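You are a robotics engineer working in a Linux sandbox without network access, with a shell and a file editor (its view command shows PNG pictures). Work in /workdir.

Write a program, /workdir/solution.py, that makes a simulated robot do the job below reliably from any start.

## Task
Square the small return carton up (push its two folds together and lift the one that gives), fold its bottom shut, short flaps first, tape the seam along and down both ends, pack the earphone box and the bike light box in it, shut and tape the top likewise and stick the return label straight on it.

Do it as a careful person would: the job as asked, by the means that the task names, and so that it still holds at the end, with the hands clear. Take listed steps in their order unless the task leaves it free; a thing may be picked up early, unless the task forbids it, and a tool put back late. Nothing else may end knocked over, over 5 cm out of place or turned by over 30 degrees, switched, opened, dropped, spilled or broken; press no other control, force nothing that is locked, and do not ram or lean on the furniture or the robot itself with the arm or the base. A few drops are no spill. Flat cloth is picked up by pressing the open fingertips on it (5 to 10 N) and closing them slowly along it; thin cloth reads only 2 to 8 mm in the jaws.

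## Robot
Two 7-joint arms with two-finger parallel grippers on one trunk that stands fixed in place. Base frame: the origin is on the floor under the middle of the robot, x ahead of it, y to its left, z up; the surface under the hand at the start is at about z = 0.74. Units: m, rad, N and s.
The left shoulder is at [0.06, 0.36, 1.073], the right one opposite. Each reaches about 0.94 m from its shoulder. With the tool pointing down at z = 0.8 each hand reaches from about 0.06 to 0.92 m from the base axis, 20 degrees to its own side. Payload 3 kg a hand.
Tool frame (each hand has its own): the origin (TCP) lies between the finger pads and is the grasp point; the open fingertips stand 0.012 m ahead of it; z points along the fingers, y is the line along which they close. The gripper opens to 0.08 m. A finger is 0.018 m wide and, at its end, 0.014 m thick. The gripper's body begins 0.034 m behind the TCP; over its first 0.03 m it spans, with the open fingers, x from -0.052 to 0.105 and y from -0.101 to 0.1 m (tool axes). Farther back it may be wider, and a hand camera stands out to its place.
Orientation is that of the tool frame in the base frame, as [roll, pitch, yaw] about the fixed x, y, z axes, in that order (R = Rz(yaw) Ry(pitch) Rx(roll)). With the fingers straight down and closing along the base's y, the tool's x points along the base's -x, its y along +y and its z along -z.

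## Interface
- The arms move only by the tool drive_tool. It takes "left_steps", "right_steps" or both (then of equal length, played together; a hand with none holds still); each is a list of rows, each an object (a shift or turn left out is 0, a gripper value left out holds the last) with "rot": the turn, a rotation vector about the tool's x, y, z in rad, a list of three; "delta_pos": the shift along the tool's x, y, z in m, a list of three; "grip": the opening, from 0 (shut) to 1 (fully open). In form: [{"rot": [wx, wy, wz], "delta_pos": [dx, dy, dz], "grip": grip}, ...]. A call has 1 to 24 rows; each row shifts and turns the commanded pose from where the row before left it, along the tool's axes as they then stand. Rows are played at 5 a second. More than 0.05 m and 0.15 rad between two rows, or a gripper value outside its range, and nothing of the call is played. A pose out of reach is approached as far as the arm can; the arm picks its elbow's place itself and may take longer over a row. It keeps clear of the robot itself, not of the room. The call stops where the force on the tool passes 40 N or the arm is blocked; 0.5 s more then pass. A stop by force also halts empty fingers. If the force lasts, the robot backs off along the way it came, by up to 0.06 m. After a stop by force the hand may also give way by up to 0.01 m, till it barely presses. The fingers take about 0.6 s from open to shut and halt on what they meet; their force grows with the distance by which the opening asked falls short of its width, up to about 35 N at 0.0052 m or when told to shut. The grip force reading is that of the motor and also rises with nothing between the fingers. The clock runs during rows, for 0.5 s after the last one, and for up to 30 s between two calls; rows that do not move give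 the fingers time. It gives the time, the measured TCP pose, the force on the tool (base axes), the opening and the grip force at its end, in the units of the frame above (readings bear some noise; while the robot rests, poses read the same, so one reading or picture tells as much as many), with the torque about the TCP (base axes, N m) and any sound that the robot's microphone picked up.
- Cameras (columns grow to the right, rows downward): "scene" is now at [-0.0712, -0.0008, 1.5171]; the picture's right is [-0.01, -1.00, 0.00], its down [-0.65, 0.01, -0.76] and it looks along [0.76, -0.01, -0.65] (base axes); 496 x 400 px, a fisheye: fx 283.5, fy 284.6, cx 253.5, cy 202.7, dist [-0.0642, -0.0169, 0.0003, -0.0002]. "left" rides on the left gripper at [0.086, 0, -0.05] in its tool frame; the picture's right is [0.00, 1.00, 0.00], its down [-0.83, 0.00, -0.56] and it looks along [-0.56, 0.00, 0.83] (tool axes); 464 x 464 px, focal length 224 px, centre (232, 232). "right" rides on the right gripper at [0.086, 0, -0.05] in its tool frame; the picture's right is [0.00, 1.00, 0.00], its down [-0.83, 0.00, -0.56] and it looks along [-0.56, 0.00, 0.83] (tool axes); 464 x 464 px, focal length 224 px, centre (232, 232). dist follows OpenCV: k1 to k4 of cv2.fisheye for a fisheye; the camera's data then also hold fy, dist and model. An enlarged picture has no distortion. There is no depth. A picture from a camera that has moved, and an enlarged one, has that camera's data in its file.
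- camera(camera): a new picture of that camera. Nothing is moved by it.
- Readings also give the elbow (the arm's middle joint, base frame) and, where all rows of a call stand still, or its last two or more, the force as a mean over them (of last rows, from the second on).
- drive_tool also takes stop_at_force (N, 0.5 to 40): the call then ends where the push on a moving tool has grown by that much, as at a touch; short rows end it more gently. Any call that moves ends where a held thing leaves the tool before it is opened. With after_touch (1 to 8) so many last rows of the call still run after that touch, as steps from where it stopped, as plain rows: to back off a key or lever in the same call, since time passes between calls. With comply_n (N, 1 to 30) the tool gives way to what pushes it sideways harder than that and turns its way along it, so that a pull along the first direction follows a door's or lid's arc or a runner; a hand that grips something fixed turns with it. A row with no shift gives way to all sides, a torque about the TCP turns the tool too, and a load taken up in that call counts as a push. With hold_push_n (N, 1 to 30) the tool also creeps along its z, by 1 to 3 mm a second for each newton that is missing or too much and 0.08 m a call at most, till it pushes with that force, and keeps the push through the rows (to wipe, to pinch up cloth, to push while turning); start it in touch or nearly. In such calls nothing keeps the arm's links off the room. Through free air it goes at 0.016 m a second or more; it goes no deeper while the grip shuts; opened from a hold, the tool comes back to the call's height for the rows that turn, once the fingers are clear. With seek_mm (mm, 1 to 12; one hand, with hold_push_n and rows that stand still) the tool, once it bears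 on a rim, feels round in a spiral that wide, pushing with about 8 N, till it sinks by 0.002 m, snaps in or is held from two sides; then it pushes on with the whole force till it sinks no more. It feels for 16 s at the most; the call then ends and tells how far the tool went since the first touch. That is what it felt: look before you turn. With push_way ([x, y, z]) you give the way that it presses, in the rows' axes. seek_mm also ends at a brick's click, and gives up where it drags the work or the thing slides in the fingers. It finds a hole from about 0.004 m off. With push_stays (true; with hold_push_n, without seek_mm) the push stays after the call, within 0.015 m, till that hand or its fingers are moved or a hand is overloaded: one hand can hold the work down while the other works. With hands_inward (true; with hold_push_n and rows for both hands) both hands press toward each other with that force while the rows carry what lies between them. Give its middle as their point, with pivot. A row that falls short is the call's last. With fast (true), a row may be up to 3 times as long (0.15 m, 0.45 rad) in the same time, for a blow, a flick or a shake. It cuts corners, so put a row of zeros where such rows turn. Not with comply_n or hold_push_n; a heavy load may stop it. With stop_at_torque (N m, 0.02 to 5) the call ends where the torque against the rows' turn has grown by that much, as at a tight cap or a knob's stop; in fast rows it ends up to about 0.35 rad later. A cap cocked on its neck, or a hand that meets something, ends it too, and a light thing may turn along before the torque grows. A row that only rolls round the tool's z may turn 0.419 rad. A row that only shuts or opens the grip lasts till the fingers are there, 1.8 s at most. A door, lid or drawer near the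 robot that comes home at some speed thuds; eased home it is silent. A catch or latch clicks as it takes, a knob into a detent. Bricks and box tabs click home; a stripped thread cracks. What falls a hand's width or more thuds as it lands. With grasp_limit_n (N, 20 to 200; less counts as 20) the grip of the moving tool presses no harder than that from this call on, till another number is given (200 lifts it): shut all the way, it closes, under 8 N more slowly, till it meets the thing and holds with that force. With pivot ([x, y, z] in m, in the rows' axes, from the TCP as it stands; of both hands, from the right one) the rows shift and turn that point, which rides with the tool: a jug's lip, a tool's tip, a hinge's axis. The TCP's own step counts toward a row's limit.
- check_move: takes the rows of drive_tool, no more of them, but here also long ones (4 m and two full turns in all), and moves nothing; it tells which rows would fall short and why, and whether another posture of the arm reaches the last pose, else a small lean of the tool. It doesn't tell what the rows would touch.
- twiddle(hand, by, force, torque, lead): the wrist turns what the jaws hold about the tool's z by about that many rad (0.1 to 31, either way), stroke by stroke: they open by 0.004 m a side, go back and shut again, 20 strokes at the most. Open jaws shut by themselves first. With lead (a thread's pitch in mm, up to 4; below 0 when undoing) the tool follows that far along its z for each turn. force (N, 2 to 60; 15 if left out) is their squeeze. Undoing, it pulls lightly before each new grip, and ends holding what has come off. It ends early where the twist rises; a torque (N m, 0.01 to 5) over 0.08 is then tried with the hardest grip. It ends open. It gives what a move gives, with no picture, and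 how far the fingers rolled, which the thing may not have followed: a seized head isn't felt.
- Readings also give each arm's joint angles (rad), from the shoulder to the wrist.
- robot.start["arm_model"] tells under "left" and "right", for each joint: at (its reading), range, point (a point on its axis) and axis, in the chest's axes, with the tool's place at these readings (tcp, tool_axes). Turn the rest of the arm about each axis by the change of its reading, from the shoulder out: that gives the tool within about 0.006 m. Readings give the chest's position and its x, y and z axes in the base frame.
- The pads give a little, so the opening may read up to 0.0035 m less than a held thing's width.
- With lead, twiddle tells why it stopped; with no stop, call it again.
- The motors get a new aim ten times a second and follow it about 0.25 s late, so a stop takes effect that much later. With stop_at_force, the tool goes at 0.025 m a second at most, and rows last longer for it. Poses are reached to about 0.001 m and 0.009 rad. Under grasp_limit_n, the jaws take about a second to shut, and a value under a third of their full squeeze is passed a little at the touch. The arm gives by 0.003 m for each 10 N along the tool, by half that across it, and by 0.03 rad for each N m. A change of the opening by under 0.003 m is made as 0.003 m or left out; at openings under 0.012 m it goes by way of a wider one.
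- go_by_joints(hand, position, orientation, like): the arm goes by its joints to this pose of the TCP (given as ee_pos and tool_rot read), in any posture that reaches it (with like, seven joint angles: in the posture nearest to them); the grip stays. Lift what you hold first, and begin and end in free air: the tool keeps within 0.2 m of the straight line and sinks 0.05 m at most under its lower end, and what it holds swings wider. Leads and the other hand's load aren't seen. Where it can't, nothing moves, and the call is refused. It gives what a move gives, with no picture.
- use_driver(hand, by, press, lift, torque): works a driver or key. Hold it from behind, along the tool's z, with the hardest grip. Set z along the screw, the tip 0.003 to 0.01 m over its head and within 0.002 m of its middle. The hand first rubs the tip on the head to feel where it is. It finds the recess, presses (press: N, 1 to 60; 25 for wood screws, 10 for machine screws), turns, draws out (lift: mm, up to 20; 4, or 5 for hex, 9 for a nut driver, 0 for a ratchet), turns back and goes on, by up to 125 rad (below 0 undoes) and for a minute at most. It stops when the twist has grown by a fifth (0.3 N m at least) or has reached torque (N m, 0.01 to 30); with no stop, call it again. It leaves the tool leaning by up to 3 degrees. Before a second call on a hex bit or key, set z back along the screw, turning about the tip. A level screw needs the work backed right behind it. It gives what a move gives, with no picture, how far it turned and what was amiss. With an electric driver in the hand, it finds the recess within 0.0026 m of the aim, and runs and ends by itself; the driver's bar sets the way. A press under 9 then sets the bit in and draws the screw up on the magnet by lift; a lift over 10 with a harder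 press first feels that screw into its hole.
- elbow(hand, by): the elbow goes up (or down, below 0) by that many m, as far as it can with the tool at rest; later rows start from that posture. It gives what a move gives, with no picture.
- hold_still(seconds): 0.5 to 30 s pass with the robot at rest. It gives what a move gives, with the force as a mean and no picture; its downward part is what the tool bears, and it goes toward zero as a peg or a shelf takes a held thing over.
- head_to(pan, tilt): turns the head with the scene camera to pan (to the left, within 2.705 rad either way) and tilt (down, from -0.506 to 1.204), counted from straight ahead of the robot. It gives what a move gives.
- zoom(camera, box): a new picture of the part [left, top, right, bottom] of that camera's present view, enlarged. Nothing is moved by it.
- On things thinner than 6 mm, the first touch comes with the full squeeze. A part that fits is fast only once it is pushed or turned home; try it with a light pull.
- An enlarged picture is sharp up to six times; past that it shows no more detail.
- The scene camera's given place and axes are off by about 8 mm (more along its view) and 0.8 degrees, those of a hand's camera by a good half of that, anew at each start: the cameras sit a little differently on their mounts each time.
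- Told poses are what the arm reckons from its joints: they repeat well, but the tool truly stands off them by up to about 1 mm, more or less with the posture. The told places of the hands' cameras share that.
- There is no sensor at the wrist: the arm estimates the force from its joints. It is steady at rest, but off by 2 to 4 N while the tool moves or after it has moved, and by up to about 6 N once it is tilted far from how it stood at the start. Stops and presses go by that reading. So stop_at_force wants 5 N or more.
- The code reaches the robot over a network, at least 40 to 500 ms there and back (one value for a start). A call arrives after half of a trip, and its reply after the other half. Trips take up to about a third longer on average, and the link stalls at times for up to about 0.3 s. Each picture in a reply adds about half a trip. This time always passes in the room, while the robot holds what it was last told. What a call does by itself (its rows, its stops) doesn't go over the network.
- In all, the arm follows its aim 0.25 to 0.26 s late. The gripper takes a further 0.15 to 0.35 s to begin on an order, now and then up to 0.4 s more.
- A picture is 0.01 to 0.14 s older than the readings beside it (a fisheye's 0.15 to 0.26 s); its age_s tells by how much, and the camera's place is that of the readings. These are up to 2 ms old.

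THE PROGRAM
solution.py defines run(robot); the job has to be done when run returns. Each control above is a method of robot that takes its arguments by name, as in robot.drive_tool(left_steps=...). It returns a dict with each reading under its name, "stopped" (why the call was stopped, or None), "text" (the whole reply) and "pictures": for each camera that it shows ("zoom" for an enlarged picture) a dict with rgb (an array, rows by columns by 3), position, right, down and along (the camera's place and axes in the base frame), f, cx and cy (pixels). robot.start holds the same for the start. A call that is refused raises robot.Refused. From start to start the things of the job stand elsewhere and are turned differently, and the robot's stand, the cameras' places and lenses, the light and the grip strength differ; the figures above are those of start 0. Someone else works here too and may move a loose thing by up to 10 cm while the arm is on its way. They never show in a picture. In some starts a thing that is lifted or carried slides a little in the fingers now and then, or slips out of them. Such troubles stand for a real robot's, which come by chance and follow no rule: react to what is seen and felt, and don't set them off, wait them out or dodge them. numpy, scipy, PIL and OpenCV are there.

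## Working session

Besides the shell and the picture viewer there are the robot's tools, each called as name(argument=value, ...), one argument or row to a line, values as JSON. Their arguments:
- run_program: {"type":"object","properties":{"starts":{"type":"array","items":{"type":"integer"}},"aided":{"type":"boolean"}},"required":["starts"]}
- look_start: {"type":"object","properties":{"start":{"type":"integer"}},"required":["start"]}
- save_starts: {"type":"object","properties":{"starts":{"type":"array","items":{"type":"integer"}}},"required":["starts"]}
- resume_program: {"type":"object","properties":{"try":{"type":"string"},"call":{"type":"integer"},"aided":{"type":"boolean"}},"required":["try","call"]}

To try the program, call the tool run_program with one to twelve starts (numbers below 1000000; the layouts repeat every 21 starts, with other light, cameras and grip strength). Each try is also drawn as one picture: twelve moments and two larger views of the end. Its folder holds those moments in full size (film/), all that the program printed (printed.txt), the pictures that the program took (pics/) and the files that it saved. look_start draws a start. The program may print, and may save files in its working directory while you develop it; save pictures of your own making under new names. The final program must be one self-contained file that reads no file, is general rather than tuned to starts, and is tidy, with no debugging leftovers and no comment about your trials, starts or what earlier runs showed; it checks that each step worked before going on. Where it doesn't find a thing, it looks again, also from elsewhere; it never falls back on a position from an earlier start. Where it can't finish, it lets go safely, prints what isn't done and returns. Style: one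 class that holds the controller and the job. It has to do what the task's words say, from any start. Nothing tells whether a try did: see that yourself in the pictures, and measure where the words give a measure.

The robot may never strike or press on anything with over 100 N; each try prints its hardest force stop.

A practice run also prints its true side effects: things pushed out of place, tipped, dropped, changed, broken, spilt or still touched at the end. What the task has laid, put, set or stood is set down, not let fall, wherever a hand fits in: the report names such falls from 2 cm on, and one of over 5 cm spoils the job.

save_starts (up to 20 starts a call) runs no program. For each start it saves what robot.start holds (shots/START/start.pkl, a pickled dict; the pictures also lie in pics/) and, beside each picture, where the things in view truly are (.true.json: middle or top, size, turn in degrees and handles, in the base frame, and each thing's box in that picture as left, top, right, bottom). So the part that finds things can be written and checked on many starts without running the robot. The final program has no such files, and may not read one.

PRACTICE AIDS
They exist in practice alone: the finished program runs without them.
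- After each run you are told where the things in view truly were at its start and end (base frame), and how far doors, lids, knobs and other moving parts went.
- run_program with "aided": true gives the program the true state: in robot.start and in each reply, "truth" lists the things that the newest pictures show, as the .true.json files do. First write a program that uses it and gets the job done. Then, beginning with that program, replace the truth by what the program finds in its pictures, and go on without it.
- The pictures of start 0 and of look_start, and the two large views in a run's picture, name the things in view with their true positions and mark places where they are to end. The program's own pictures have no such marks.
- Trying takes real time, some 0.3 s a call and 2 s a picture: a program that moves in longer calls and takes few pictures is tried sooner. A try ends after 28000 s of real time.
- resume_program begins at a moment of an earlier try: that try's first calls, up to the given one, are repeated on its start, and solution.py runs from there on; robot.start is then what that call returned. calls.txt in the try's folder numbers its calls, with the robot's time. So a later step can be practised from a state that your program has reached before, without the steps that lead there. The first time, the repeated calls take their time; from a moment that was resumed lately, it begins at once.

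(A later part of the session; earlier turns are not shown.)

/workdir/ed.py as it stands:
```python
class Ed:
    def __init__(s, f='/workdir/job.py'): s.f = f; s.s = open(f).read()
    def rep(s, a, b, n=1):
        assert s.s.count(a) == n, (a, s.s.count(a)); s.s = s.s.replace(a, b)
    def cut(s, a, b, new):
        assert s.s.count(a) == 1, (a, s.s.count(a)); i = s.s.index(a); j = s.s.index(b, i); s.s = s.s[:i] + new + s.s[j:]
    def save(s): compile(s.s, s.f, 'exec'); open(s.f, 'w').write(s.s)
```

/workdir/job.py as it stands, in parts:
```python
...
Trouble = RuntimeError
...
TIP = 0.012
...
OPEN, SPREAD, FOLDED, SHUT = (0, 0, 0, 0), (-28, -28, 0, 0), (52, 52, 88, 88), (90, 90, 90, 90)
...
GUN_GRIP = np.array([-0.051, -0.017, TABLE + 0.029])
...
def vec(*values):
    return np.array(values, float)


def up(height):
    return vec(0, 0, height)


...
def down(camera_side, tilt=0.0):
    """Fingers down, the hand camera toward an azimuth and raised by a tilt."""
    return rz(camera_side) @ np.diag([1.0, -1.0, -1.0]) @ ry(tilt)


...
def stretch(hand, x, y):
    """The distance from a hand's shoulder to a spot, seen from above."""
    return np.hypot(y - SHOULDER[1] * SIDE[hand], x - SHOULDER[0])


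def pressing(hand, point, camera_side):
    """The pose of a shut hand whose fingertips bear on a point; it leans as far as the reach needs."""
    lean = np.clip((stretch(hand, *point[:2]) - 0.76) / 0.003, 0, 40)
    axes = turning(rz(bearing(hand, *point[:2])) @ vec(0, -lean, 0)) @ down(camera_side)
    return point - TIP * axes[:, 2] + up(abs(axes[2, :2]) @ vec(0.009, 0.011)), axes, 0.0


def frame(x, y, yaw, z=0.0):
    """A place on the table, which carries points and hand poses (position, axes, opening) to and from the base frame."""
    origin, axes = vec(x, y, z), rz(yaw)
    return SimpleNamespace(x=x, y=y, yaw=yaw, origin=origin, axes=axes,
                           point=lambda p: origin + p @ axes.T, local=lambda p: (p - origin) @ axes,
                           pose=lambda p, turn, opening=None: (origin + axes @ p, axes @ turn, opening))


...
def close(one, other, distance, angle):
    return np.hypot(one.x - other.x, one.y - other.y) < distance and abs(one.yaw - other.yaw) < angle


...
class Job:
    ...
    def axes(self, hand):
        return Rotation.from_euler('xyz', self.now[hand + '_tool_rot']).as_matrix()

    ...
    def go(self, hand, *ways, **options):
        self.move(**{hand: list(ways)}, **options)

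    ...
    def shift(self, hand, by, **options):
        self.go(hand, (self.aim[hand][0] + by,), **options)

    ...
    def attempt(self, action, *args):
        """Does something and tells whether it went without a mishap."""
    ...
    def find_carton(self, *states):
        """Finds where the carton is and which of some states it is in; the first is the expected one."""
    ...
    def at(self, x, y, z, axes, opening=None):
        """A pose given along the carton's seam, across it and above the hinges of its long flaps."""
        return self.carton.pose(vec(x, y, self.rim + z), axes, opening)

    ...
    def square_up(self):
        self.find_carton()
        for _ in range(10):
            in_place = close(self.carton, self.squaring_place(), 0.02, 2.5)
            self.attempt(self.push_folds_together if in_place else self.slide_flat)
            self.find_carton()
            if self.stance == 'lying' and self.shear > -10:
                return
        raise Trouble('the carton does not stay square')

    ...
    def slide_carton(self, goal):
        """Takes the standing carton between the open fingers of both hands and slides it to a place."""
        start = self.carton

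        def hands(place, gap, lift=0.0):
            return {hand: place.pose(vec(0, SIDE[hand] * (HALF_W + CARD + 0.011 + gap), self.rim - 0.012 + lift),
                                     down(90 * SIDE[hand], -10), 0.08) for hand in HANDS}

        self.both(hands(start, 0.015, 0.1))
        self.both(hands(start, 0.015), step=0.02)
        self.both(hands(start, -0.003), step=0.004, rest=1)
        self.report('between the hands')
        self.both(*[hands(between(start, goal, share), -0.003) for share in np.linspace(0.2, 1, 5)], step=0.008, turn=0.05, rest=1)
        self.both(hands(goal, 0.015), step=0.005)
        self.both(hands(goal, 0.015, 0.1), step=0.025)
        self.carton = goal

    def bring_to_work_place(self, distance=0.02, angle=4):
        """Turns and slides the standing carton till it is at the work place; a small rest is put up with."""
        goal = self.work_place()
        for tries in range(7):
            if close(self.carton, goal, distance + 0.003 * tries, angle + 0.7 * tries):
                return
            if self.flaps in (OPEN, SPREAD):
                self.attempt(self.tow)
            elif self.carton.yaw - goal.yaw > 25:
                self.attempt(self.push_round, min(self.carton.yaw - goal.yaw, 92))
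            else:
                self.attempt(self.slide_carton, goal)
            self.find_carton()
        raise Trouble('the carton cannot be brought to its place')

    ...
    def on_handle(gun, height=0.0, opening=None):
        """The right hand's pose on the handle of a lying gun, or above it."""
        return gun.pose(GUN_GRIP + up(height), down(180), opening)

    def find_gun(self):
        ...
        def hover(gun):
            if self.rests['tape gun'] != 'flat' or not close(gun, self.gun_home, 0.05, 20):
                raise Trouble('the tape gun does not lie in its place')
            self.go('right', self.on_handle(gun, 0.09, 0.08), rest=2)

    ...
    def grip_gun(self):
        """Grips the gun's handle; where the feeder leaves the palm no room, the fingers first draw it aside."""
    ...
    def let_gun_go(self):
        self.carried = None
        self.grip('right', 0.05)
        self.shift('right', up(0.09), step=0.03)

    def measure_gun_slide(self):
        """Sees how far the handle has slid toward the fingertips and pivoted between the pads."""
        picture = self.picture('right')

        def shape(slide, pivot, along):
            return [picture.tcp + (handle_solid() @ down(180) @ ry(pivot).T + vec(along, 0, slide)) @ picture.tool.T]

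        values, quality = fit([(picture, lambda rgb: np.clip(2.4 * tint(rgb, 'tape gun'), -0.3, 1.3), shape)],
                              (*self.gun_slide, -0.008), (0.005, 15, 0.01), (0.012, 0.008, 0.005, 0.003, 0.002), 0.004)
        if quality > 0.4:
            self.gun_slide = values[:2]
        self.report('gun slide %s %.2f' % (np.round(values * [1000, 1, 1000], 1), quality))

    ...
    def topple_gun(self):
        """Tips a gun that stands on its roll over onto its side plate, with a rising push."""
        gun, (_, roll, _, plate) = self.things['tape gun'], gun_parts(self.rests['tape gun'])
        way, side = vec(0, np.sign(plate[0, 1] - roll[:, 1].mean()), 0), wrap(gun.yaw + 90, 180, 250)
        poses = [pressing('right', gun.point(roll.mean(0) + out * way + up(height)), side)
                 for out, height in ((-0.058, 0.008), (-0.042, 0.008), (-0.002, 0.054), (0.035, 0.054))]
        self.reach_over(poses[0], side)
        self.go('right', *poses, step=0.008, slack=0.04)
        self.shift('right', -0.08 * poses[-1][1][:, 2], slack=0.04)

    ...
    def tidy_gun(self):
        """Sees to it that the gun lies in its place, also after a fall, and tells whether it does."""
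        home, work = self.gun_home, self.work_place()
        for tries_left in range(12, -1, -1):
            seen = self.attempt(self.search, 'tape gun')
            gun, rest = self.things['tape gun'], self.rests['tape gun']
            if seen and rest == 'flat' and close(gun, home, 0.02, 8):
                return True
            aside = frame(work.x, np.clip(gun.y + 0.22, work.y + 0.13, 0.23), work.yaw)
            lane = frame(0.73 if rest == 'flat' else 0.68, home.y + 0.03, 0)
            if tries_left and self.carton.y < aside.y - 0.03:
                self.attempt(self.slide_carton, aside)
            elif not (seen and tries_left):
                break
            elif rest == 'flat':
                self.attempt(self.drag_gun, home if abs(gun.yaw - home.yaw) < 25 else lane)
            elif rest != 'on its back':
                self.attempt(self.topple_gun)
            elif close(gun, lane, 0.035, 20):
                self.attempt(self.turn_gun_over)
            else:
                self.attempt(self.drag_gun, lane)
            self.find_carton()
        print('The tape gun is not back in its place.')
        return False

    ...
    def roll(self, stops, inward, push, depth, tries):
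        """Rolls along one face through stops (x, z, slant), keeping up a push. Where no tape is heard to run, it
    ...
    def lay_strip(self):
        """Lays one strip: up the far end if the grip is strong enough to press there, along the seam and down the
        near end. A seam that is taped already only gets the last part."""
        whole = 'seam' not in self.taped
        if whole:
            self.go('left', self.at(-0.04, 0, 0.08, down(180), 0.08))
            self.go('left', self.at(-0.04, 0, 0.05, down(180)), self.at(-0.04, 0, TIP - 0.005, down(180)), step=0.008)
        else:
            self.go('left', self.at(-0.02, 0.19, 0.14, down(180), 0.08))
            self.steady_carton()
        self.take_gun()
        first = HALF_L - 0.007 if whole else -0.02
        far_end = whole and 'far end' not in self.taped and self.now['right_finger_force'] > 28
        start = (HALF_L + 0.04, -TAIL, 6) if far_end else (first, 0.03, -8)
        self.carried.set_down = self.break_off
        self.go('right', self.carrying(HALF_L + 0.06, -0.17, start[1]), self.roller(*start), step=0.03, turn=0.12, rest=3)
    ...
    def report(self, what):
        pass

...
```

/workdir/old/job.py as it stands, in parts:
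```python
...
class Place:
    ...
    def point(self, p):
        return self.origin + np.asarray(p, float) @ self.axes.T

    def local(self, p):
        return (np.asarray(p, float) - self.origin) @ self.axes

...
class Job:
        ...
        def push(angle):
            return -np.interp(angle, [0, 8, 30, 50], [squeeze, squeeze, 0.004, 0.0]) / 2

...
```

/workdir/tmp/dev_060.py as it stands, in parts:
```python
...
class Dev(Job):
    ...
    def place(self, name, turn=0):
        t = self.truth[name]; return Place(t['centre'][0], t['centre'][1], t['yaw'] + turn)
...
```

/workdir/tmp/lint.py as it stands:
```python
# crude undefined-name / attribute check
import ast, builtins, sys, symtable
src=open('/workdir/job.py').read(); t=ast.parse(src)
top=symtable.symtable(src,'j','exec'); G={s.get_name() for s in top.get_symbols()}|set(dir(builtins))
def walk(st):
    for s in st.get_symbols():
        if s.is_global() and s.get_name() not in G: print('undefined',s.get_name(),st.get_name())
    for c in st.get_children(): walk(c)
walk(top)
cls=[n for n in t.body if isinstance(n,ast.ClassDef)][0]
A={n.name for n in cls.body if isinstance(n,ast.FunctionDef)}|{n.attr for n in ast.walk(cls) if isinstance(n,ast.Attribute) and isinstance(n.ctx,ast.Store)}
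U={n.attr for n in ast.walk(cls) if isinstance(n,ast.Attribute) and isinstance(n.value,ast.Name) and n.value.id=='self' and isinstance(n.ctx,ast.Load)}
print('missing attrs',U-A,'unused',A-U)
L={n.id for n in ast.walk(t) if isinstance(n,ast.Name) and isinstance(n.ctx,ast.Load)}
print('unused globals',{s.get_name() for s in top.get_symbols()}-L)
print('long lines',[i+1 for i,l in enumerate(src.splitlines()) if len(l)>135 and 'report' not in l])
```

```bash
cd /workdir && cat > tmp/e1.py <<'EOF'
import sys; sys.path.insert(0,'/workdir')
from ed import Ed
e=Ed()
e.rep("""        for _ in range(10):
            in_place""","""        for tries in range(10):
            in_place""")
e.rep("self.stance == 'lying' and self.shear > -10:","self.stance == 'lying' and self.shear > -1 - tries / 2:")
e.rep('''        """Takes the standing carton between the open fingers of both hands and slides it to a place."""
        start = self.carton
''','''        """Takes the standing carton between the open fingers of both hands and slides it sideways, in line with a place."""
        start = self.carton
        goal = frame(*goal.point(goal.local(start.origin) * vec(1, 0, 0))[:2], goal.yaw)
''')
e.rep('''    def bring_to_work_place(self''','''    def hold_flaps_down(self, x):
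        """The open left hand presses both long flaps shut at a point along the seam."""
        self.go('left', self.at(x, 0, 0.08, down(180), 0.08))
        self.go('left', self.at(x, 0, 0.05, down(180)), self.at(x, 0, TIP - 0.005, down(180)), step=0.008)

    def drag_carton(self, distance):
        """Presses on the standing carton and slides it along its seam."""
        self.hold_flaps_down(0)
        way = self.carton.axes[:, 0] * distance
        self.shift('left', way, step=0.006, rest=2)
        self.report('carton dragged')
        self.shift('left', up(0.07), step=0.015)
        self.carton = frame(*(self.carton.origin + way)[:2], self.carton.yaw)

    def bring_to_work_place(self''')
e.cut("        for tries in range(7):\n            if close(self.carton, goal","        raise Trouble('the carton cannot be brought","""        for tries in range(8):
            if close(self.carton, goal, distance + 0.002 * tries, angle + 0.5 * tries):
                return
            along, across, _ = -goal.local(self.carton.origin)
            turn = self.carton.yaw - goal.yaw
            if self.flaps in (OPEN, SPREAD):
                self.attempt(self.tow)
            elif turn > 25:
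                self.attempt(self.push_round, min(turn, 92))
            elif along > 0.03 or abs(along) > abs(across) and abs(turn) < angle:
                self.attempt(self.drag_carton, along)
            else:
                self.attempt(self.slide_carton, goal)
            self.find_carton()
""")
e.rep("""            self.go('left', self.at(-0.04, 0, 0.08, down(180), 0.08))
            self.go('left', self.at(-0.04, 0, 0.05, down(180)), self.at(-0.04, 0, TIP - 0.005, down(180)), step=0.008)
""","""            self.hold_flaps_down(-0.04)
""")
e.rep('''    def measure_gun_slide(self):''','''    def straighten_gun(self):
        self.grip_gun()
        self.go('right', self.on_handle(self.gun_home, 0.002), step=0.008, turn=0.06, rest=1)
        self.let_gun_go()

    def measure_gun_slide(self):''')
e.rep("not close(gun, self.gun_home, 0.05, 20)","not close(gun, self.gun_home, 0.06, 25)")
e.rep('''        """Tips a gun that stands on its roll over onto its side plate, with a rising push."""
''','''        """Tips a gun that stands on its roll over with a rising push: onto its side plate, if the reach allows it."""
''')
e.rep("""        poses = [pressing('right', gun.point(roll.mean(0) + out""","""        if np.diff([max(0.8, stretch('right', *gun.point(roll.mean(0) + out * way)[:2])) for out in (0.058, -0.058)]) > 0.03:
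            way = -way
        poses = [pressing('right', gun.point(roll.mean(0) + out""")
e.cut("            aside = frame(work.x","            elif rest != 'on its back':","""            room = np.clip(gun.y + 0.22, work.y + 0.13, 0.23)
            lane = frame(0.73 if rest == 'flat' else 0.68, home.y + 0.03, 0)
            if not tries_left:
                break
            elif seen and rest == 'flat' and close(gun, home, 0.05, 20) and abs(home.local(gun.point(GUN_GRIP))[1]) < 0.03:
                self.attempt(self.straighten_gun)
            elif self.carton.y < room - 0.03:
                self.attempt(self.slide_carton, frame(*work.point(vec(0, room - work.y, 0))[:2], work.yaw))
            elif not seen:
                break
            elif rest == 'flat':
                self.attempt(self.drag_gun, home if abs(gun.yaw - home.yaw) < 25 or close(gun, lane, 0.02, 360) else lane)
""")
e.save()
EOF
python3 tmp/e1.py; python3 tmp/lint.py; sed -n '/def tidy_gun/,/return False/p' job.py
```

```text
missing attrs set() unused {'run', 'set_down', '__init__'}
unused globals {'run'}
long lines []
    def tidy_gun(self):
        """Sees to it that the gun lies in its place, also after a fall, and tells whether it does."""
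        home, work = self.gun_home, self.work_place()
        for tries_left in range(12, -1, -1):
            seen = self.attempt(self.search, 'tape gun')
            gun, rest = self.things['tape gun'], self.rests['tape gun']
            if seen and rest == 'flat' and close(gun, home, 0.02, 8):
                return True
            room = np.clip(gun.y + 0.22, work.y + 0.13, 0.23)
            lane = frame(0.73 if rest == 'flat' else 0.68, home.y + 0.03, 0)
            if not tries_left:
                break
            elif seen and rest == 'flat' and close(gun, home, 0.05, 20) and abs(home.local(gun.point(GUN_GRIP))[1]) < 0.03:
                self.attempt(self.straighten_gun)
            elif self.carton.y < room - 0.03:
                self.attempt(self.slide_carton, frame(*work.point(vec(0, room - work.y, 0))[:2], work.yaw))
            elif not seen:
                break
            elif rest == 'flat':
                self.attempt(self.drag_gun, home if abs(gun.yaw - home.yaw) < 25 or close(gun, lane, 0.02, 360) else lane)
            elif rest != 'on its back':
                self.attempt(self.topple_gun)
            elif close(gun, lane, 0.035, 20):
                self.attempt(self.turn_gun_over)
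            else:
                self.attempt(self.drag_gun, lane)
            self.find_carton()
        print('The tape gun is not back in its place.')
        return False
```

```bash
cd /workdir && ls && wc -l job.py dev.py x_drop.py x_sq.py && cat x_drop.py && cat x_sq.py && cat mk2.py && cat dr.sh lg.sh
```

```text
base.py
dev.py
dr.sh
ed.py
el.sh
exp.py
exp0.py
final.py
job.py
kin.py
kp.py
last.sh
lg.sh
looks.py
lr.sh
mk.sh
mk2.py
mont.py
old
pics
runs
see.py
shots
solution.py
sq.py
start0
tmp
tv.py
tv2.py
vis.py
x.py
x_drop.py
x_slip.py
x_sq.py
 1697 job.py
  135 dev.py
   28 x_drop.py
   17 x_sq.py
 1877 total


def run(robot):
    d = Dev(robot); d.survey(); d.clear_work_area(); d.square_up(); d.stand_bottom_up(); d.fold_shut()
    rng = np.random.default_rng(int(abs(d.gun_home.x) * 1e6))
    def carry(k):
        d.take_gun()
        a, b = d.carrying(HALF_L + 0.06, -0.17, -TAIL), d.roller(HALF_L + 0.04, -TAIL, 6)
        s = rng.uniform(.2, .8)
        mid = (a[0] * (1 - s) + b[0] * s, a[1] @ Rotation.from_rotvec(Rotation.from_matrix(a[1].T @ b[1]).as_rotvec() * s).as_matrix())
        if k == 1: d.go('right', a, step=0.03)
        if k == 2: d.go('right', d.carrying(0.01, -0.17, 0.03), step=0.03)
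        if k == 3: d.go('right', d.carrying(0.1, -0.19, -0.05), step=0.03)
        if k == 4: d.go('right', a, mid, step=0.03)
        if k == 5: d.go('right', d.carrying(HALF_L + 0.06, -0.17, 0.03), step=0.03)
    for k in rng.permutation(6):
        ok = d.attempt(carry, k)
        d.log('DROP', k, ok)
        if ok:
            d.grip('right', 0.05); d.wait(1); d.carried = None
            d.let_go()
        d.find_carton()
        ok = d.attempt(d.search, 'tape gun'); g = d.things['tape gun']
        if not ok: d.picture('right')
        d.log('   LANDED', d.calls, int(ok), d.rests['tape gun'], round(g.x, 3), round(g.y - d.gun_home.y, 3), round(g.yaw), d.fresh(3).get('red tape gun'))
        if not d.tidy_gun(): d.log('STUCK'); return
        d.bring_to_work_place()
    d.log('elbow', d.elbow)


class Abort(Dev):
    n = 0
    def report(self, what):
        super().report(what)
        if what == 'pinned' and self.n < self.aborts:
            self.n += 1
            raise Trouble('forced')


def run(robot):
    d = Abort(robot); d.survey(); d.clear_work_area()
    d.aborts = int(d.gun_line * 1000) % 3
    d.log('aborts', d.aborts)
    d.square_up(); d.stand_bottom_up(); d.bring_to_work_place(0.016, 7)
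    d.bend_flaps(d.fold_short_flaps, (0, 0, SHORT_FOLD, SHORT_FOLD))
import sys, pickle, re
first, last = sys.argv[1:3]
s = open('job.py').read() + open('dev.py').read().replace("FIRST, LAST = 'survey', 'label'", f"FIRST, LAST = {first!r}, {last!r}")
if len(sys.argv) > 3:
    b = open(sys.argv[3], 'rb').read(); s = s.replace('STATE = None', 'STATE = %r' % b); print('resume at call', pickle.loads(b)['calls'])
import os
if os.environ.get('X'): s += open(os.environ['X']).read()
open('solution.py', 'w').write(s); compile(s, 'solution.py', 'exec')
#!/bin/bash
for d in runs/$1_start*; do echo "== $d"; sed -n '/= tape1\|> carry/,$p' $d/log.txt | grep "DROP\|LANDED\|STUCK\|MISHAP\|> [a-z_]*gun[a-z_]* \|^elbow\|> slide" | sed -E "s/\{'name.*//; s/ None//; s/ +#[0-9]+$//; s/ \(the readings.*one//; s/; the commanded.*one//; s/^ +//; s/> //; s/'//g" | tr '\n' ';' | sed 's/DROP/\nDROP/g'; echo; done
#!/bin/bash
# lg.sh RUN_DIR FROM_STEP
sed -n "/= $2/,\$p" runs/$1/log.txt | grep -v "^  File\|^    [a-z~]\|^     \|not listed\|^Traceback\|^$" | sed -E 's/ +/ /g; s/\[ /[/g; s/ \]/]/g; s/\. / /g; s/\.\]/]/g; s/array//g' | cut -c1-${3:-200}
```

```bash
cd /workdir && sed -n 1,420p job.py
```

```text
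"""Squares, folds, tapes, packs and labels the small return carton with two arms."""
from types import SimpleNamespace

import cv2
import numpy as np
from scipy.spatial.transform import Rotation

Trouble = RuntimeError

# The robot. Lengths are in metres, angles in degrees, joint angles in radians.
HANDS = ('left', 'right')
SIDE = {'left': 1, 'right': -1}
HOME = {'left': [-0.13, -0.36, 0.0, 2.25, 0.0, 1.27, -0.13], 'right': [0.33, -0.37, -0.17, 2.25, -0.06, 1.27, 0.18]}
LOOKOUTS = ((0.5, 0.3, 1.16, 180), (0.6, 0.3, 1.12, 140), (0.55, 0.16, 1.2, 180), (0.62, 0.22, 1.1, 215))
SHOULDER = np.array([0.06, 0.36])
TIP = 0.012
CAMERA = np.array([0.086, 0.0, -0.05])

# The carton: its measures, the height of its upper hinges in each stance and the angles at which its flaps rest.
TABLE = 0.74
HALF_L, HALF_W, WALL, FLAP, CARD = 0.11, 0.075, 0.096, 0.076, 0.0035
RIMS = {'flat': TABLE + 0.045, 'lying': TABLE + 0.12, 'bottom up': TABLE + FLAP + WALL, 'upright': TABLE + CARD + WALL}
OPEN, SPREAD, FOLDED, SHUT = (0, 0, 0, 0), (-28, -28, 0, 0), (52, 52, 88, 88), (90, 90, 90, 90)
SHORT_FOLD = 69

# The boxes (width, length, height), the tape gun and the label.
BOXES = {'earphone box': (0.054, 0.088, 0.034), 'bike light box': (0.046, 0.115, 0.040)}
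PACKING_TILT = 16
GUN_GRIP = np.array([-0.051, -0.017, TABLE + 0.029])
GUN_UPRIGHT = np.array([[0.0, 1, 0], [0, 0, 1], [1, 0, 0]])
GUN_RESTS = {'flat': (0, 0), 'on its back': (0, 184), 'on its rim': (-90, -21), 'on its edge': (90, 3)}
UPTURNED_GRIP = np.array([0.128, -0.017, TABLE + 0.019])
ROLLER = np.array([-0.191, -0.0345, 0.0])
ROLLER_R, HANDLE_WIDTH, GUN_LEAN, TAIL = 0.011, 0.022, 88, 0.056
LABEL_HALF, LABEL_TAB, LABEL_PITCH, FEEDER = (0.05, 0.033), 0.03, 60, 0.815

# How far each thing's tint stands out from the table's.
CONTRAST = {'carton': 0.118, 'tape': 0.45, 'earphone box': 1.0, 'bike light box': 0.8, 'tape gun': 1.1, 'whole gun': 1.2,
            'label': 0.9}


# -------------------------------------------------------------------- geometry

def vec(*values):
    return np.array(values, float)


def up(height):
    return vec(0, 0, height)


def sin(degrees):
    return np.sin(np.radians(degrees))


def cos(degrees):
    return np.cos(np.radians(degrees))


def turning(rotation_vector):
    return Rotation.from_rotvec(rotation_vector, degrees=True).as_matrix()


def rx(degrees):
    return turning([degrees, 0, 0])


def ry(degrees):
    return turning([0, degrees, 0])


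def rz(degrees):
    return turning([0, 0, degrees])


def wrap(angle, period=360.0, middle=0.0):
    return (angle - middle + period / 2) % period - period / 2 + middle


def down(camera_side, tilt=0.0):
    """Fingers down, the hand camera toward an azimuth and raised by a tilt."""
    return rz(camera_side) @ np.diag([1.0, -1.0, -1.0]) @ ry(tilt)


def bearing(hand, x, y):
    """The direction from a hand's shoulder to a spot."""
    return np.degrees(np.arctan2(y - SHOULDER[1] * SIDE[hand], x - SHOULDER[0]))


def stretch(hand, x, y):
    """The distance from a hand's shoulder to a spot, seen from above."""
    return np.hypot(y - SHOULDER[1] * SIDE[hand], x - SHOULDER[0])


def pressing(hand, point, camera_side):
    """The pose of a shut hand whose fingertips bear on a point; it leans as far as the reach needs."""
    lean = np.clip((stretch(hand, *point[:2]) - 0.76) / 0.003, 0, 40)
    axes = turning(rz(bearing(hand, *point[:2])) @ vec(0, -lean, 0)) @ down(camera_side)
    return point - TIP * axes[:, 2] + up(abs(axes[2, :2]) @ vec(0.009, 0.011)), axes, 0.0


def frame(x, y, yaw, z=0.0):
    """A place on the table, which carries points and hand poses (position, axes, opening) to and from the base frame."""
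    origin, axes = vec(x, y, z), rz(yaw)
    return SimpleNamespace(x=x, y=y, yaw=yaw, origin=origin, axes=axes,
                           point=lambda p: origin + p @ axes.T, local=lambda p: (p - origin) @ axes,
                           pose=lambda p, turn, opening=None: (origin + axes @ p, axes @ turn, opening))


def between(start, goal, share):
    return frame(*(vec(start.x, start.y, start.yaw) * (1 - share) + vec(goal.x, goal.y, goal.yaw) * share))


def close(one, other, distance, angle):
    return np.hypot(one.x - other.x, one.y - other.y) < distance and abs(one.yaw - other.yaw) < angle


# -------------------------------------------------------------------- shapes, as lists of convex solids

def block(xs, ys, zs):
    return np.array([(x, y, z) for x in xs for y in ys for z in zs], float)


def prism(plan, *levels):
    return np.array([(x, y, z) for x, y in plan for z in levels])


def circle(x, y, radius):
    return [(x + radius * cos(angle), y + radius * sin(angle)) for angle in range(0, 360, 20)]


def span(half, middle=0.0):
    return middle - half, middle + half


def placed(solids, x, y, yaw, z=0.0):
    axes = rz(yaw)
    return [solid @ axes.T + vec(x, y, z) for solid in solids]


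def sleeve(shear, lower, upper):
    """The carton's walls and flaps about its middle. Flap angles run: left, right, near, far."""
    solids = []
    sides = ((90, HALF_L, HALF_W, 0.0), (-90, HALF_L, HALF_W, 0.0), (180, HALF_W, HALF_L, 0.004), (0, HALF_W, HALF_L, 0.004))
    for (turn, half, out, drop), low, high in zip(sides, lower, upper):
        panels = [block((0, CARD), span(half + CARD / 2), span(WALL / 2 - drop / 2))]
        for side, angle in ((-1, low), (1, high)):
            flap = block((0, CARD), span(half - 0.002), (0, FLAP)) @ ry(-angle).T + up(WALL / 2 - drop)
            panels.append(flap * vec(1, 1, side))
        solids += placed([panel + vec(out, 0, 0) for panel in panels], 0, 0, turn)
    return [solid @ np.array([[1, 0, 0], [sin(shear), cos(shear), 0], [0, 0, 1]]) for solid in solids]


def carton_shape(stance, flaps):
    """The carton in a stance and with its upper flaps at given angles, by its place and its shear."""
    def shape(x, y, yaw, shear=0.0):
        if stance == 'flat':
            return placed([block(span(FLAP + WALL / 2), span(HALF_L + HALF_W - CARD), (0, 0.012)),
                           block(span(WALL / 2), span(HALF_L + HALF_W), (0, 0.012))], x, y, yaw, TABLE)
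        if stance == 'lying':
            solids = [solid[:, [2, 0, 1]] for solid in sleeve(shear, OPEN, OPEN)]
            return placed(solids, x, y, yaw, TABLE + CARD + HALF_W * cos(shear))
        return placed(sleeve(shear, OPEN if stance == 'bottom up' else SHUT, flaps), x, y, yaw, RIMS[stance] - WALL / 2)
    return shape


def slab_shape(half_length, half_width, *levels):
    return lambda x, y, yaw: placed([block(span(half_length), span(half_width), levels)], x, y, yaw)


def handle_solid():
    return block((-0.1005, 0.029), span(0.0104), span(0.0155, 0.001))


def gun_shape(x, y, yaw):
    """The red parts of the gun as it lies flat."""
    return placed([handle_solid() + GUN_GRIP, prism(circle(0.0367, 0.009, 0.0366), TABLE + 0.058)], x, y, yaw)


def gun_parts(rest, x=0.0, y=0.0, yaw=0.0):
    """The gun's handle, roll, run of tape and side plate, rolled and pitched as it has come to rest."""
    roll, pitch = GUN_RESTS[rest]
    parts = [handle_solid() + GUN_GRIP - up(TABLE), prism(circle(0.038, 0.01, 0.053), 0.005, 0.054),
             prism([(0.08, 0.03), (0.133, -0.06), (0.152, -0.048)], 0.005, 0.053),
             prism([(-0.04, -0.037), (-0.04, 0.024), (0.07, 0.024), (0.16, -0.058)], 0.0)]
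    parts = [part @ (ry(pitch) @ rx(roll)).T for part in parts]
    return placed(parts, x, y, yaw, TABLE - np.vstack(parts)[:, 2].min())


def model(kind):
    """The shape of a loose thing, the level of its plan, the period of its turn and the hand that looks for it."""
    if kind in BOXES:
        width, length, height = BOXES[kind]
        return slab_shape(length / 2, width / 2, TABLE, TABLE + height), TABLE + height / 2, 180, 'left'
    if kind == 'label':
        return slab_shape(*LABEL_HALF, FEEDER + 0.0015), FEEDER, 180, 'right'
    return gun_shape, TABLE + 0.05, 360, 'right'


# -------------------------------------------------------------------- pictures

def project(picture, points):
    local = (points - picture.position) @ picture.axes
    return picture.centre + picture.f * local[..., :2] / np.maximum(local[..., 2:], 1e-3)


def sample(image, pixels):
    flat = pixels.reshape(-1, pixels.shape[-2], 2).astype(np.float32)
    return cv2.remap(image, flat, None, cv2.INTER_LINEAR, borderValue=[np.nan] * 3).reshape(pixels.shape[:-1] + image.shape[2:])


def colours(picture, points):
    return sample(cv2.blur(picture.rgb, (3, 3)), project(picture, points))


def cover(picture, solids):
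    mask = np.zeros(picture.rgb.shape[:2], np.float32)
    for solid in solids:
        hull = cv2.convexHull(np.clip(project(picture, solid), -3000, 3000).astype(np.float32))
        cv2.fillConvexPoly(mask, np.round(hull * 16).astype(np.int32), 1.0, shift=4)
    return mask


def grid(z, step):
    xs, ys = np.meshgrid(np.arange(0.45, 1.06, step), np.arange(-0.66, 0.68, step), indexing='ij')
    return np.dstack([xs, ys, np.full_like(xs, z)])


def tint(rgb, kind):
    r, g, b = np.moveaxis(np.log(rgb + 2.0), -1, 0)
    return {'carton': 2 * g - r - b, 'tape': g - b, 'earphone box': b - np.maximum(r, g),
            'bike light box': g - np.maximum(r, b), 'tape gun': r - g - np.maximum(g - b, 0),
            'whole gun': 2 * r - g - b, 'label': np.minimum(g, b)}[kind] / CONTRAST[kind]


def likeness(picture, kind):
    """A function that tells how much a colour is that of a kind of thing: 0 for the table's, 1 for the thing's."""
    table = sample(cv2.blur(picture.rgb, (5, 5)), project(picture, grid(TABLE, 0.01)[12:50, 20:122]))
    table = table[np.isfinite(table[..., 0])]
    level = np.percentile(tint(table, kind), 35 if kind == 'carton' else 50) if table.size else 0
    return lambda rgb: np.clip(np.nan_to_num(tint(rgb, kind) - level), -0.3, 1.3)


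def share_like(picture, kind, points, least=0.5):
    """The share of some points that show a kind of thing's colour."""
    return np.mean(likeness(picture, kind)(colours(picture, points[None])) > least)


def outline(picture, solids, piece):
    """Pieces of the solids' common outline, as weights on their corners, with outward normals and chords."""
    corners = np.vstack(solids)
    pixels = project(picture, corners)
    weights, chords, first = [], [], 0
    for solid in solids:
        hull = first + cv2.convexHull(pixels[first:first + len(solid)].astype(np.float32), returnPoints=False)[:, 0]
        first += len(solid)
        for i, j in zip(hull, np.roll(hull, -1)):
            count = int(np.linalg.norm(corners[j] - corners[i]) / piece + 0.6)
            for share in (np.arange(count) + 0.5) / max(count, 1):
                weights.append(np.bincount([i, j], [1 - share, share], len(corners)))
                chords.append((pixels[j] - pixels[i]) / count)
    weights, chords = np.array(weights), np.array(chords)
    normals = chords[:, ::-1] * vec(1, -1) / (np.linalg.norm(chords, axis=1, keepdims=True) + 1e-9)
    beyond = project(picture, weights @ corners) + 2 * normals
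    free = sample(cover(picture, solids), beyond[None])[0] < 0.1
    return weights[free], normals[free], chords[free]


def edges(picture, like, pixels, normals, chords, step):
    """Where a thing's colour ends near pieces of its outline, in pixels outward, and how clearly."""
    along = chords[:, None, None] * np.linspace(-0.45, 0.45, 9)[:, None]
    across = normals[:, None, None] * (step[:, None] * np.arange(-20, 21))[..., None, None]
    profile = sample(picture.rgb, pixels[:, None, None] + along + across).mean(2)
    profile[~np.isfinite(profile).all((1, 2))] = 0
    alike = like(profile)
    best = 6 + np.cumsum(alike - alike.mean(1, keepdims=True), 1)[:, 6:34].argmax(1)
    near = np.take_along_axis(profile, (best[:, None] + np.arange(-5, 7))[..., None], 1)
    inner, outer = near[:, :3].mean(1), near[:, -3:].mean(1)
    way = inner - outer - 0.7 * (inner - outer).mean(1, keepdims=True)
    inside = np.einsum('nkc,nc->nk', near - outer[:, None], way) / (((inner - outer) * way).sum(1, keepdims=True) + 1e-6)
    return (best - 25.5 + np.clip(inside, 0, 1).sum(1)) * step, like(inner) - like(outer)


def fit(views, guess, spread, reaches, piece):
    """Adjusts values till the shape of each view (picture, likeness, shape) lies on the edges in its picture.
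    Also gives the share of the outlines that does."""
    values, spread, quality = vec(*guess), vec(*spread), 0.0
    for reach in reaches:
        found = []
        for picture, like, shape in views:
            solids = shape(*values)
            weights, normals, chords = outline(picture, solids, piece)
            if len(weights) == 0:
                return values, 0.0
            points = weights @ np.vstack(solids)
            pixels = project(picture, points)
            scale = picture.f / np.maximum((points - picture.position) @ picture.axes[:, 2], 1e-3)
            miss, clarity = edges(picture, like, pixels, normals, chords, np.maximum(0.6, reach / 14 * scale))
            moves = [project(picture, weights @ np.vstack(shape(*(values + 1e-3 * step)))) - pixels for step in np.diag(spread)]
            found.append(np.column_stack([miss / scale, clarity, (np.array(moves) * normals).sum(2).T / scale[:, None] / 1e-3]))
        miss, clarity, slope = np.hsplit(np.vstack(found), [1, 2])
        change = np.zeros((len(values), 1))
        for width in (1.0, 0.5, 0.3, 0.2, 0.15):
            weight = np.clip(2.5 * clarity - 0.3, 0, 1) / ((width * reach) ** 2 + (miss - slope @ change) ** 2)
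            change = np.linalg.solve(slope.T @ (weight * slope) + np.eye(len(values)),
                                     slope.T @ (weight * miss) - ((values - guess) / spread)[:, None])
        values += change[:, 0] * spread
        quality = np.mean((clarity > 0.3) & (abs(miss - slope @ change) < 0.8 * reach))
    return values, quality


def spots(pictures, kind, shape, z, period, leftmost=1.0):
    """For each turn of a shape: how well its plan matches the pictures on a level, and its best place."""
    step = 0.004
    points = grid(z, step)
    plan = np.min([np.clip(likeness(picture, kind)(colours(picture, points)), 0, 1) for picture in pictures], 0)
    gaps = np.ones((5, 5) if kind in ('carton', 'tape gun') else (11, 11))
    plan = cv2.morphologyEx(plan, cv2.MORPH_CLOSE, gaps) * (points[..., 1] < leftmost)
    found = []
    for yaw in np.arange(-period / 2, period / 2, 5):
        mask = np.zeros((131, 131), np.uint8)
        solids = shape(0, 0, yaw)
        for solid in [np.vstack(solids)] if kind == 'carton' else solids:
            cv2.fillConvexPoly(mask, cv2.convexHull(np.round(solid[:, 1::-1] / step + 65).astype(np.int32)), 1)
        ring = cv2.dilate(mask, np.ones((9, 9))) - mask
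        score = cv2.filter2D(plan, -1, mask / mask.sum() - ring / ring.sum(), borderType=cv2.BORDER_CONSTANT)
        where = np.unravel_index(score.argmax(), score.shape)
        found.append((score[where], (*points[where][:2], yaw)))
    return found


def match_fallen_gun(picture):
    """The score, place and rest with which the whole gun fits the red and orange patches of a picture best."""
    like, rgb, points = likeness(picture, 'whole gun'), cv2.blur(picture.rgb, (3, 3)), grid(TABLE + 0.04, 0.005)
    pixels = project(picture, points)
    count, patches = cv2.connectedComponents((like(rgb) > 0.4).astype(np.uint8))
    red = (likeness(picture, 'tape gun')(rgb) > 0.5) & (patches > 0) & (cover(picture, [points[::10, ::10].reshape(-1, 3)]) > 0)
    red = np.bincount(patches[red], minlength=count)
    seen = (red > 0.1 * red.max())[patches]

    def middle(mask):
        weights = np.nan_to_num(sample(mask.astype(np.float32), pixels))
        return np.tensordot(weights, points[..., :2], 2) / (weights.sum() + 1e-6)

    def expected(rest, place):
        *parts, plate = gun_parts(rest, *place)
        plate_in_front = np.cross(plate[1] - plate[0], plate[2] - plate[0]) @ (picture.position - plate[0]) > 0
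        return cover(picture, parts) > cover(picture, [plate]) * plate_in_front

    def overlap(rest, place):
        mask = expected(rest, place)
        return np.count_nonzero(patches[mask]) / (np.sum(mask | seen) + 1)

    def match(rest, guess):
        place, quality = fit([(picture, like, lambda *place: gun_parts(rest, *place)[:3])], guess, (0.03, 0.03, 20),
                             (0.03, 0.02, 0.012, 0.008, 0.005, 0.004), 0.008)
        return overlap(rest, place) + quality / 2, tuple(place), rest

    spot = middle(seen)
    guesses = [(rest, (*(2 * spot - middle(expected(rest, (*spot, yaw)))), yaw)) for rest in GUN_RESTS for yaw in range(0, 360, 12)]
    return max(match(*guess) for guess in sorted(guesses, key=lambda guess: overlap(*guess))[-10:])


class Job:
    """Drives the robot and does the job, step by step, looking after each step whether it worked."""

    def __init__(self, robot):
        self.robot = robot
        self.mishaps = (Trouble, robot.Refused)
        self.now = robot.start
        self.aim = {hand: (self.position(hand), self.axes(hand)) for hand in HANDS}
        self.heard = ''
        self.mounts = {hand: (np.zeros(3), np.zeros(3)) for hand in HANDS}
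        self.pictures = []
        self.things, self.rests = {}, {}
        self.carton = frame(0.7, 0.0, 0.0)
        self.stance, self.flaps, self.shear = 'flat', OPEN, 0.0
        self.front_is_left = True
        self.gun_home = frame(0.0, 0.0, 0.0)
        self.gun_slide = np.zeros(2)
        self.idle_load = np.zeros(4)
        self.taped = set()
        self.packed = {}
        self.carried = None

    # ---------------------------------------------------------------- motion

    def position(self, hand):
        return np.array(self.now[hand + '_ee_pos'], float)

    def axes(self, hand):
        return Rotation.from_euler('xyz', self.now[hand + '_tool_rot']).as_matrix()

    def force(self, hand):
        return np.array(self.now.get(hand + '_mean force') or self.now[hand + '_ft_force'], float)

    def opening(self, hand):
        return self.now[hand + '_grip_width']

    def lag(self, hand):
        """How far something holds a hand off its aim."""
        return self.position(hand) - self.aim[hand][0]

    def note(self, reply):
        self.now = reply
        self.heard += ' '.join(line for line in reply['text'].splitlines() if line.startswith('heard'))
        return reply

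    def plan(self, paths, step, turn):
        """Cuts way points (position, axes, opening) into rows; also gives the aim after each row."""
        rows, aims = {hand: [] for hand in paths}, {hand: [] for hand in paths}
        last = {hand: self.aim[hand] for hand in paths}
        for k in range(max(len(path) for path in paths.values())):
            legs, count = {}, 1
            for hand, path in paths.items():
                p, axes, opening = (tuple(path[min(k, len(path) - 1)]) + (None, None))[:3]
                shift = p - last[hand][0]
                spin = np.zeros(3) if axes is None else Rotation.from_matrix(last[hand][1].T @ axes).as_rotvec()
                legs[hand] = shift, spin, opening
                count = max(count, int(np.ceil(max(np.linalg.norm(shift) / step, np.linalg.norm(spin) / turn) - 1e-6)))
```

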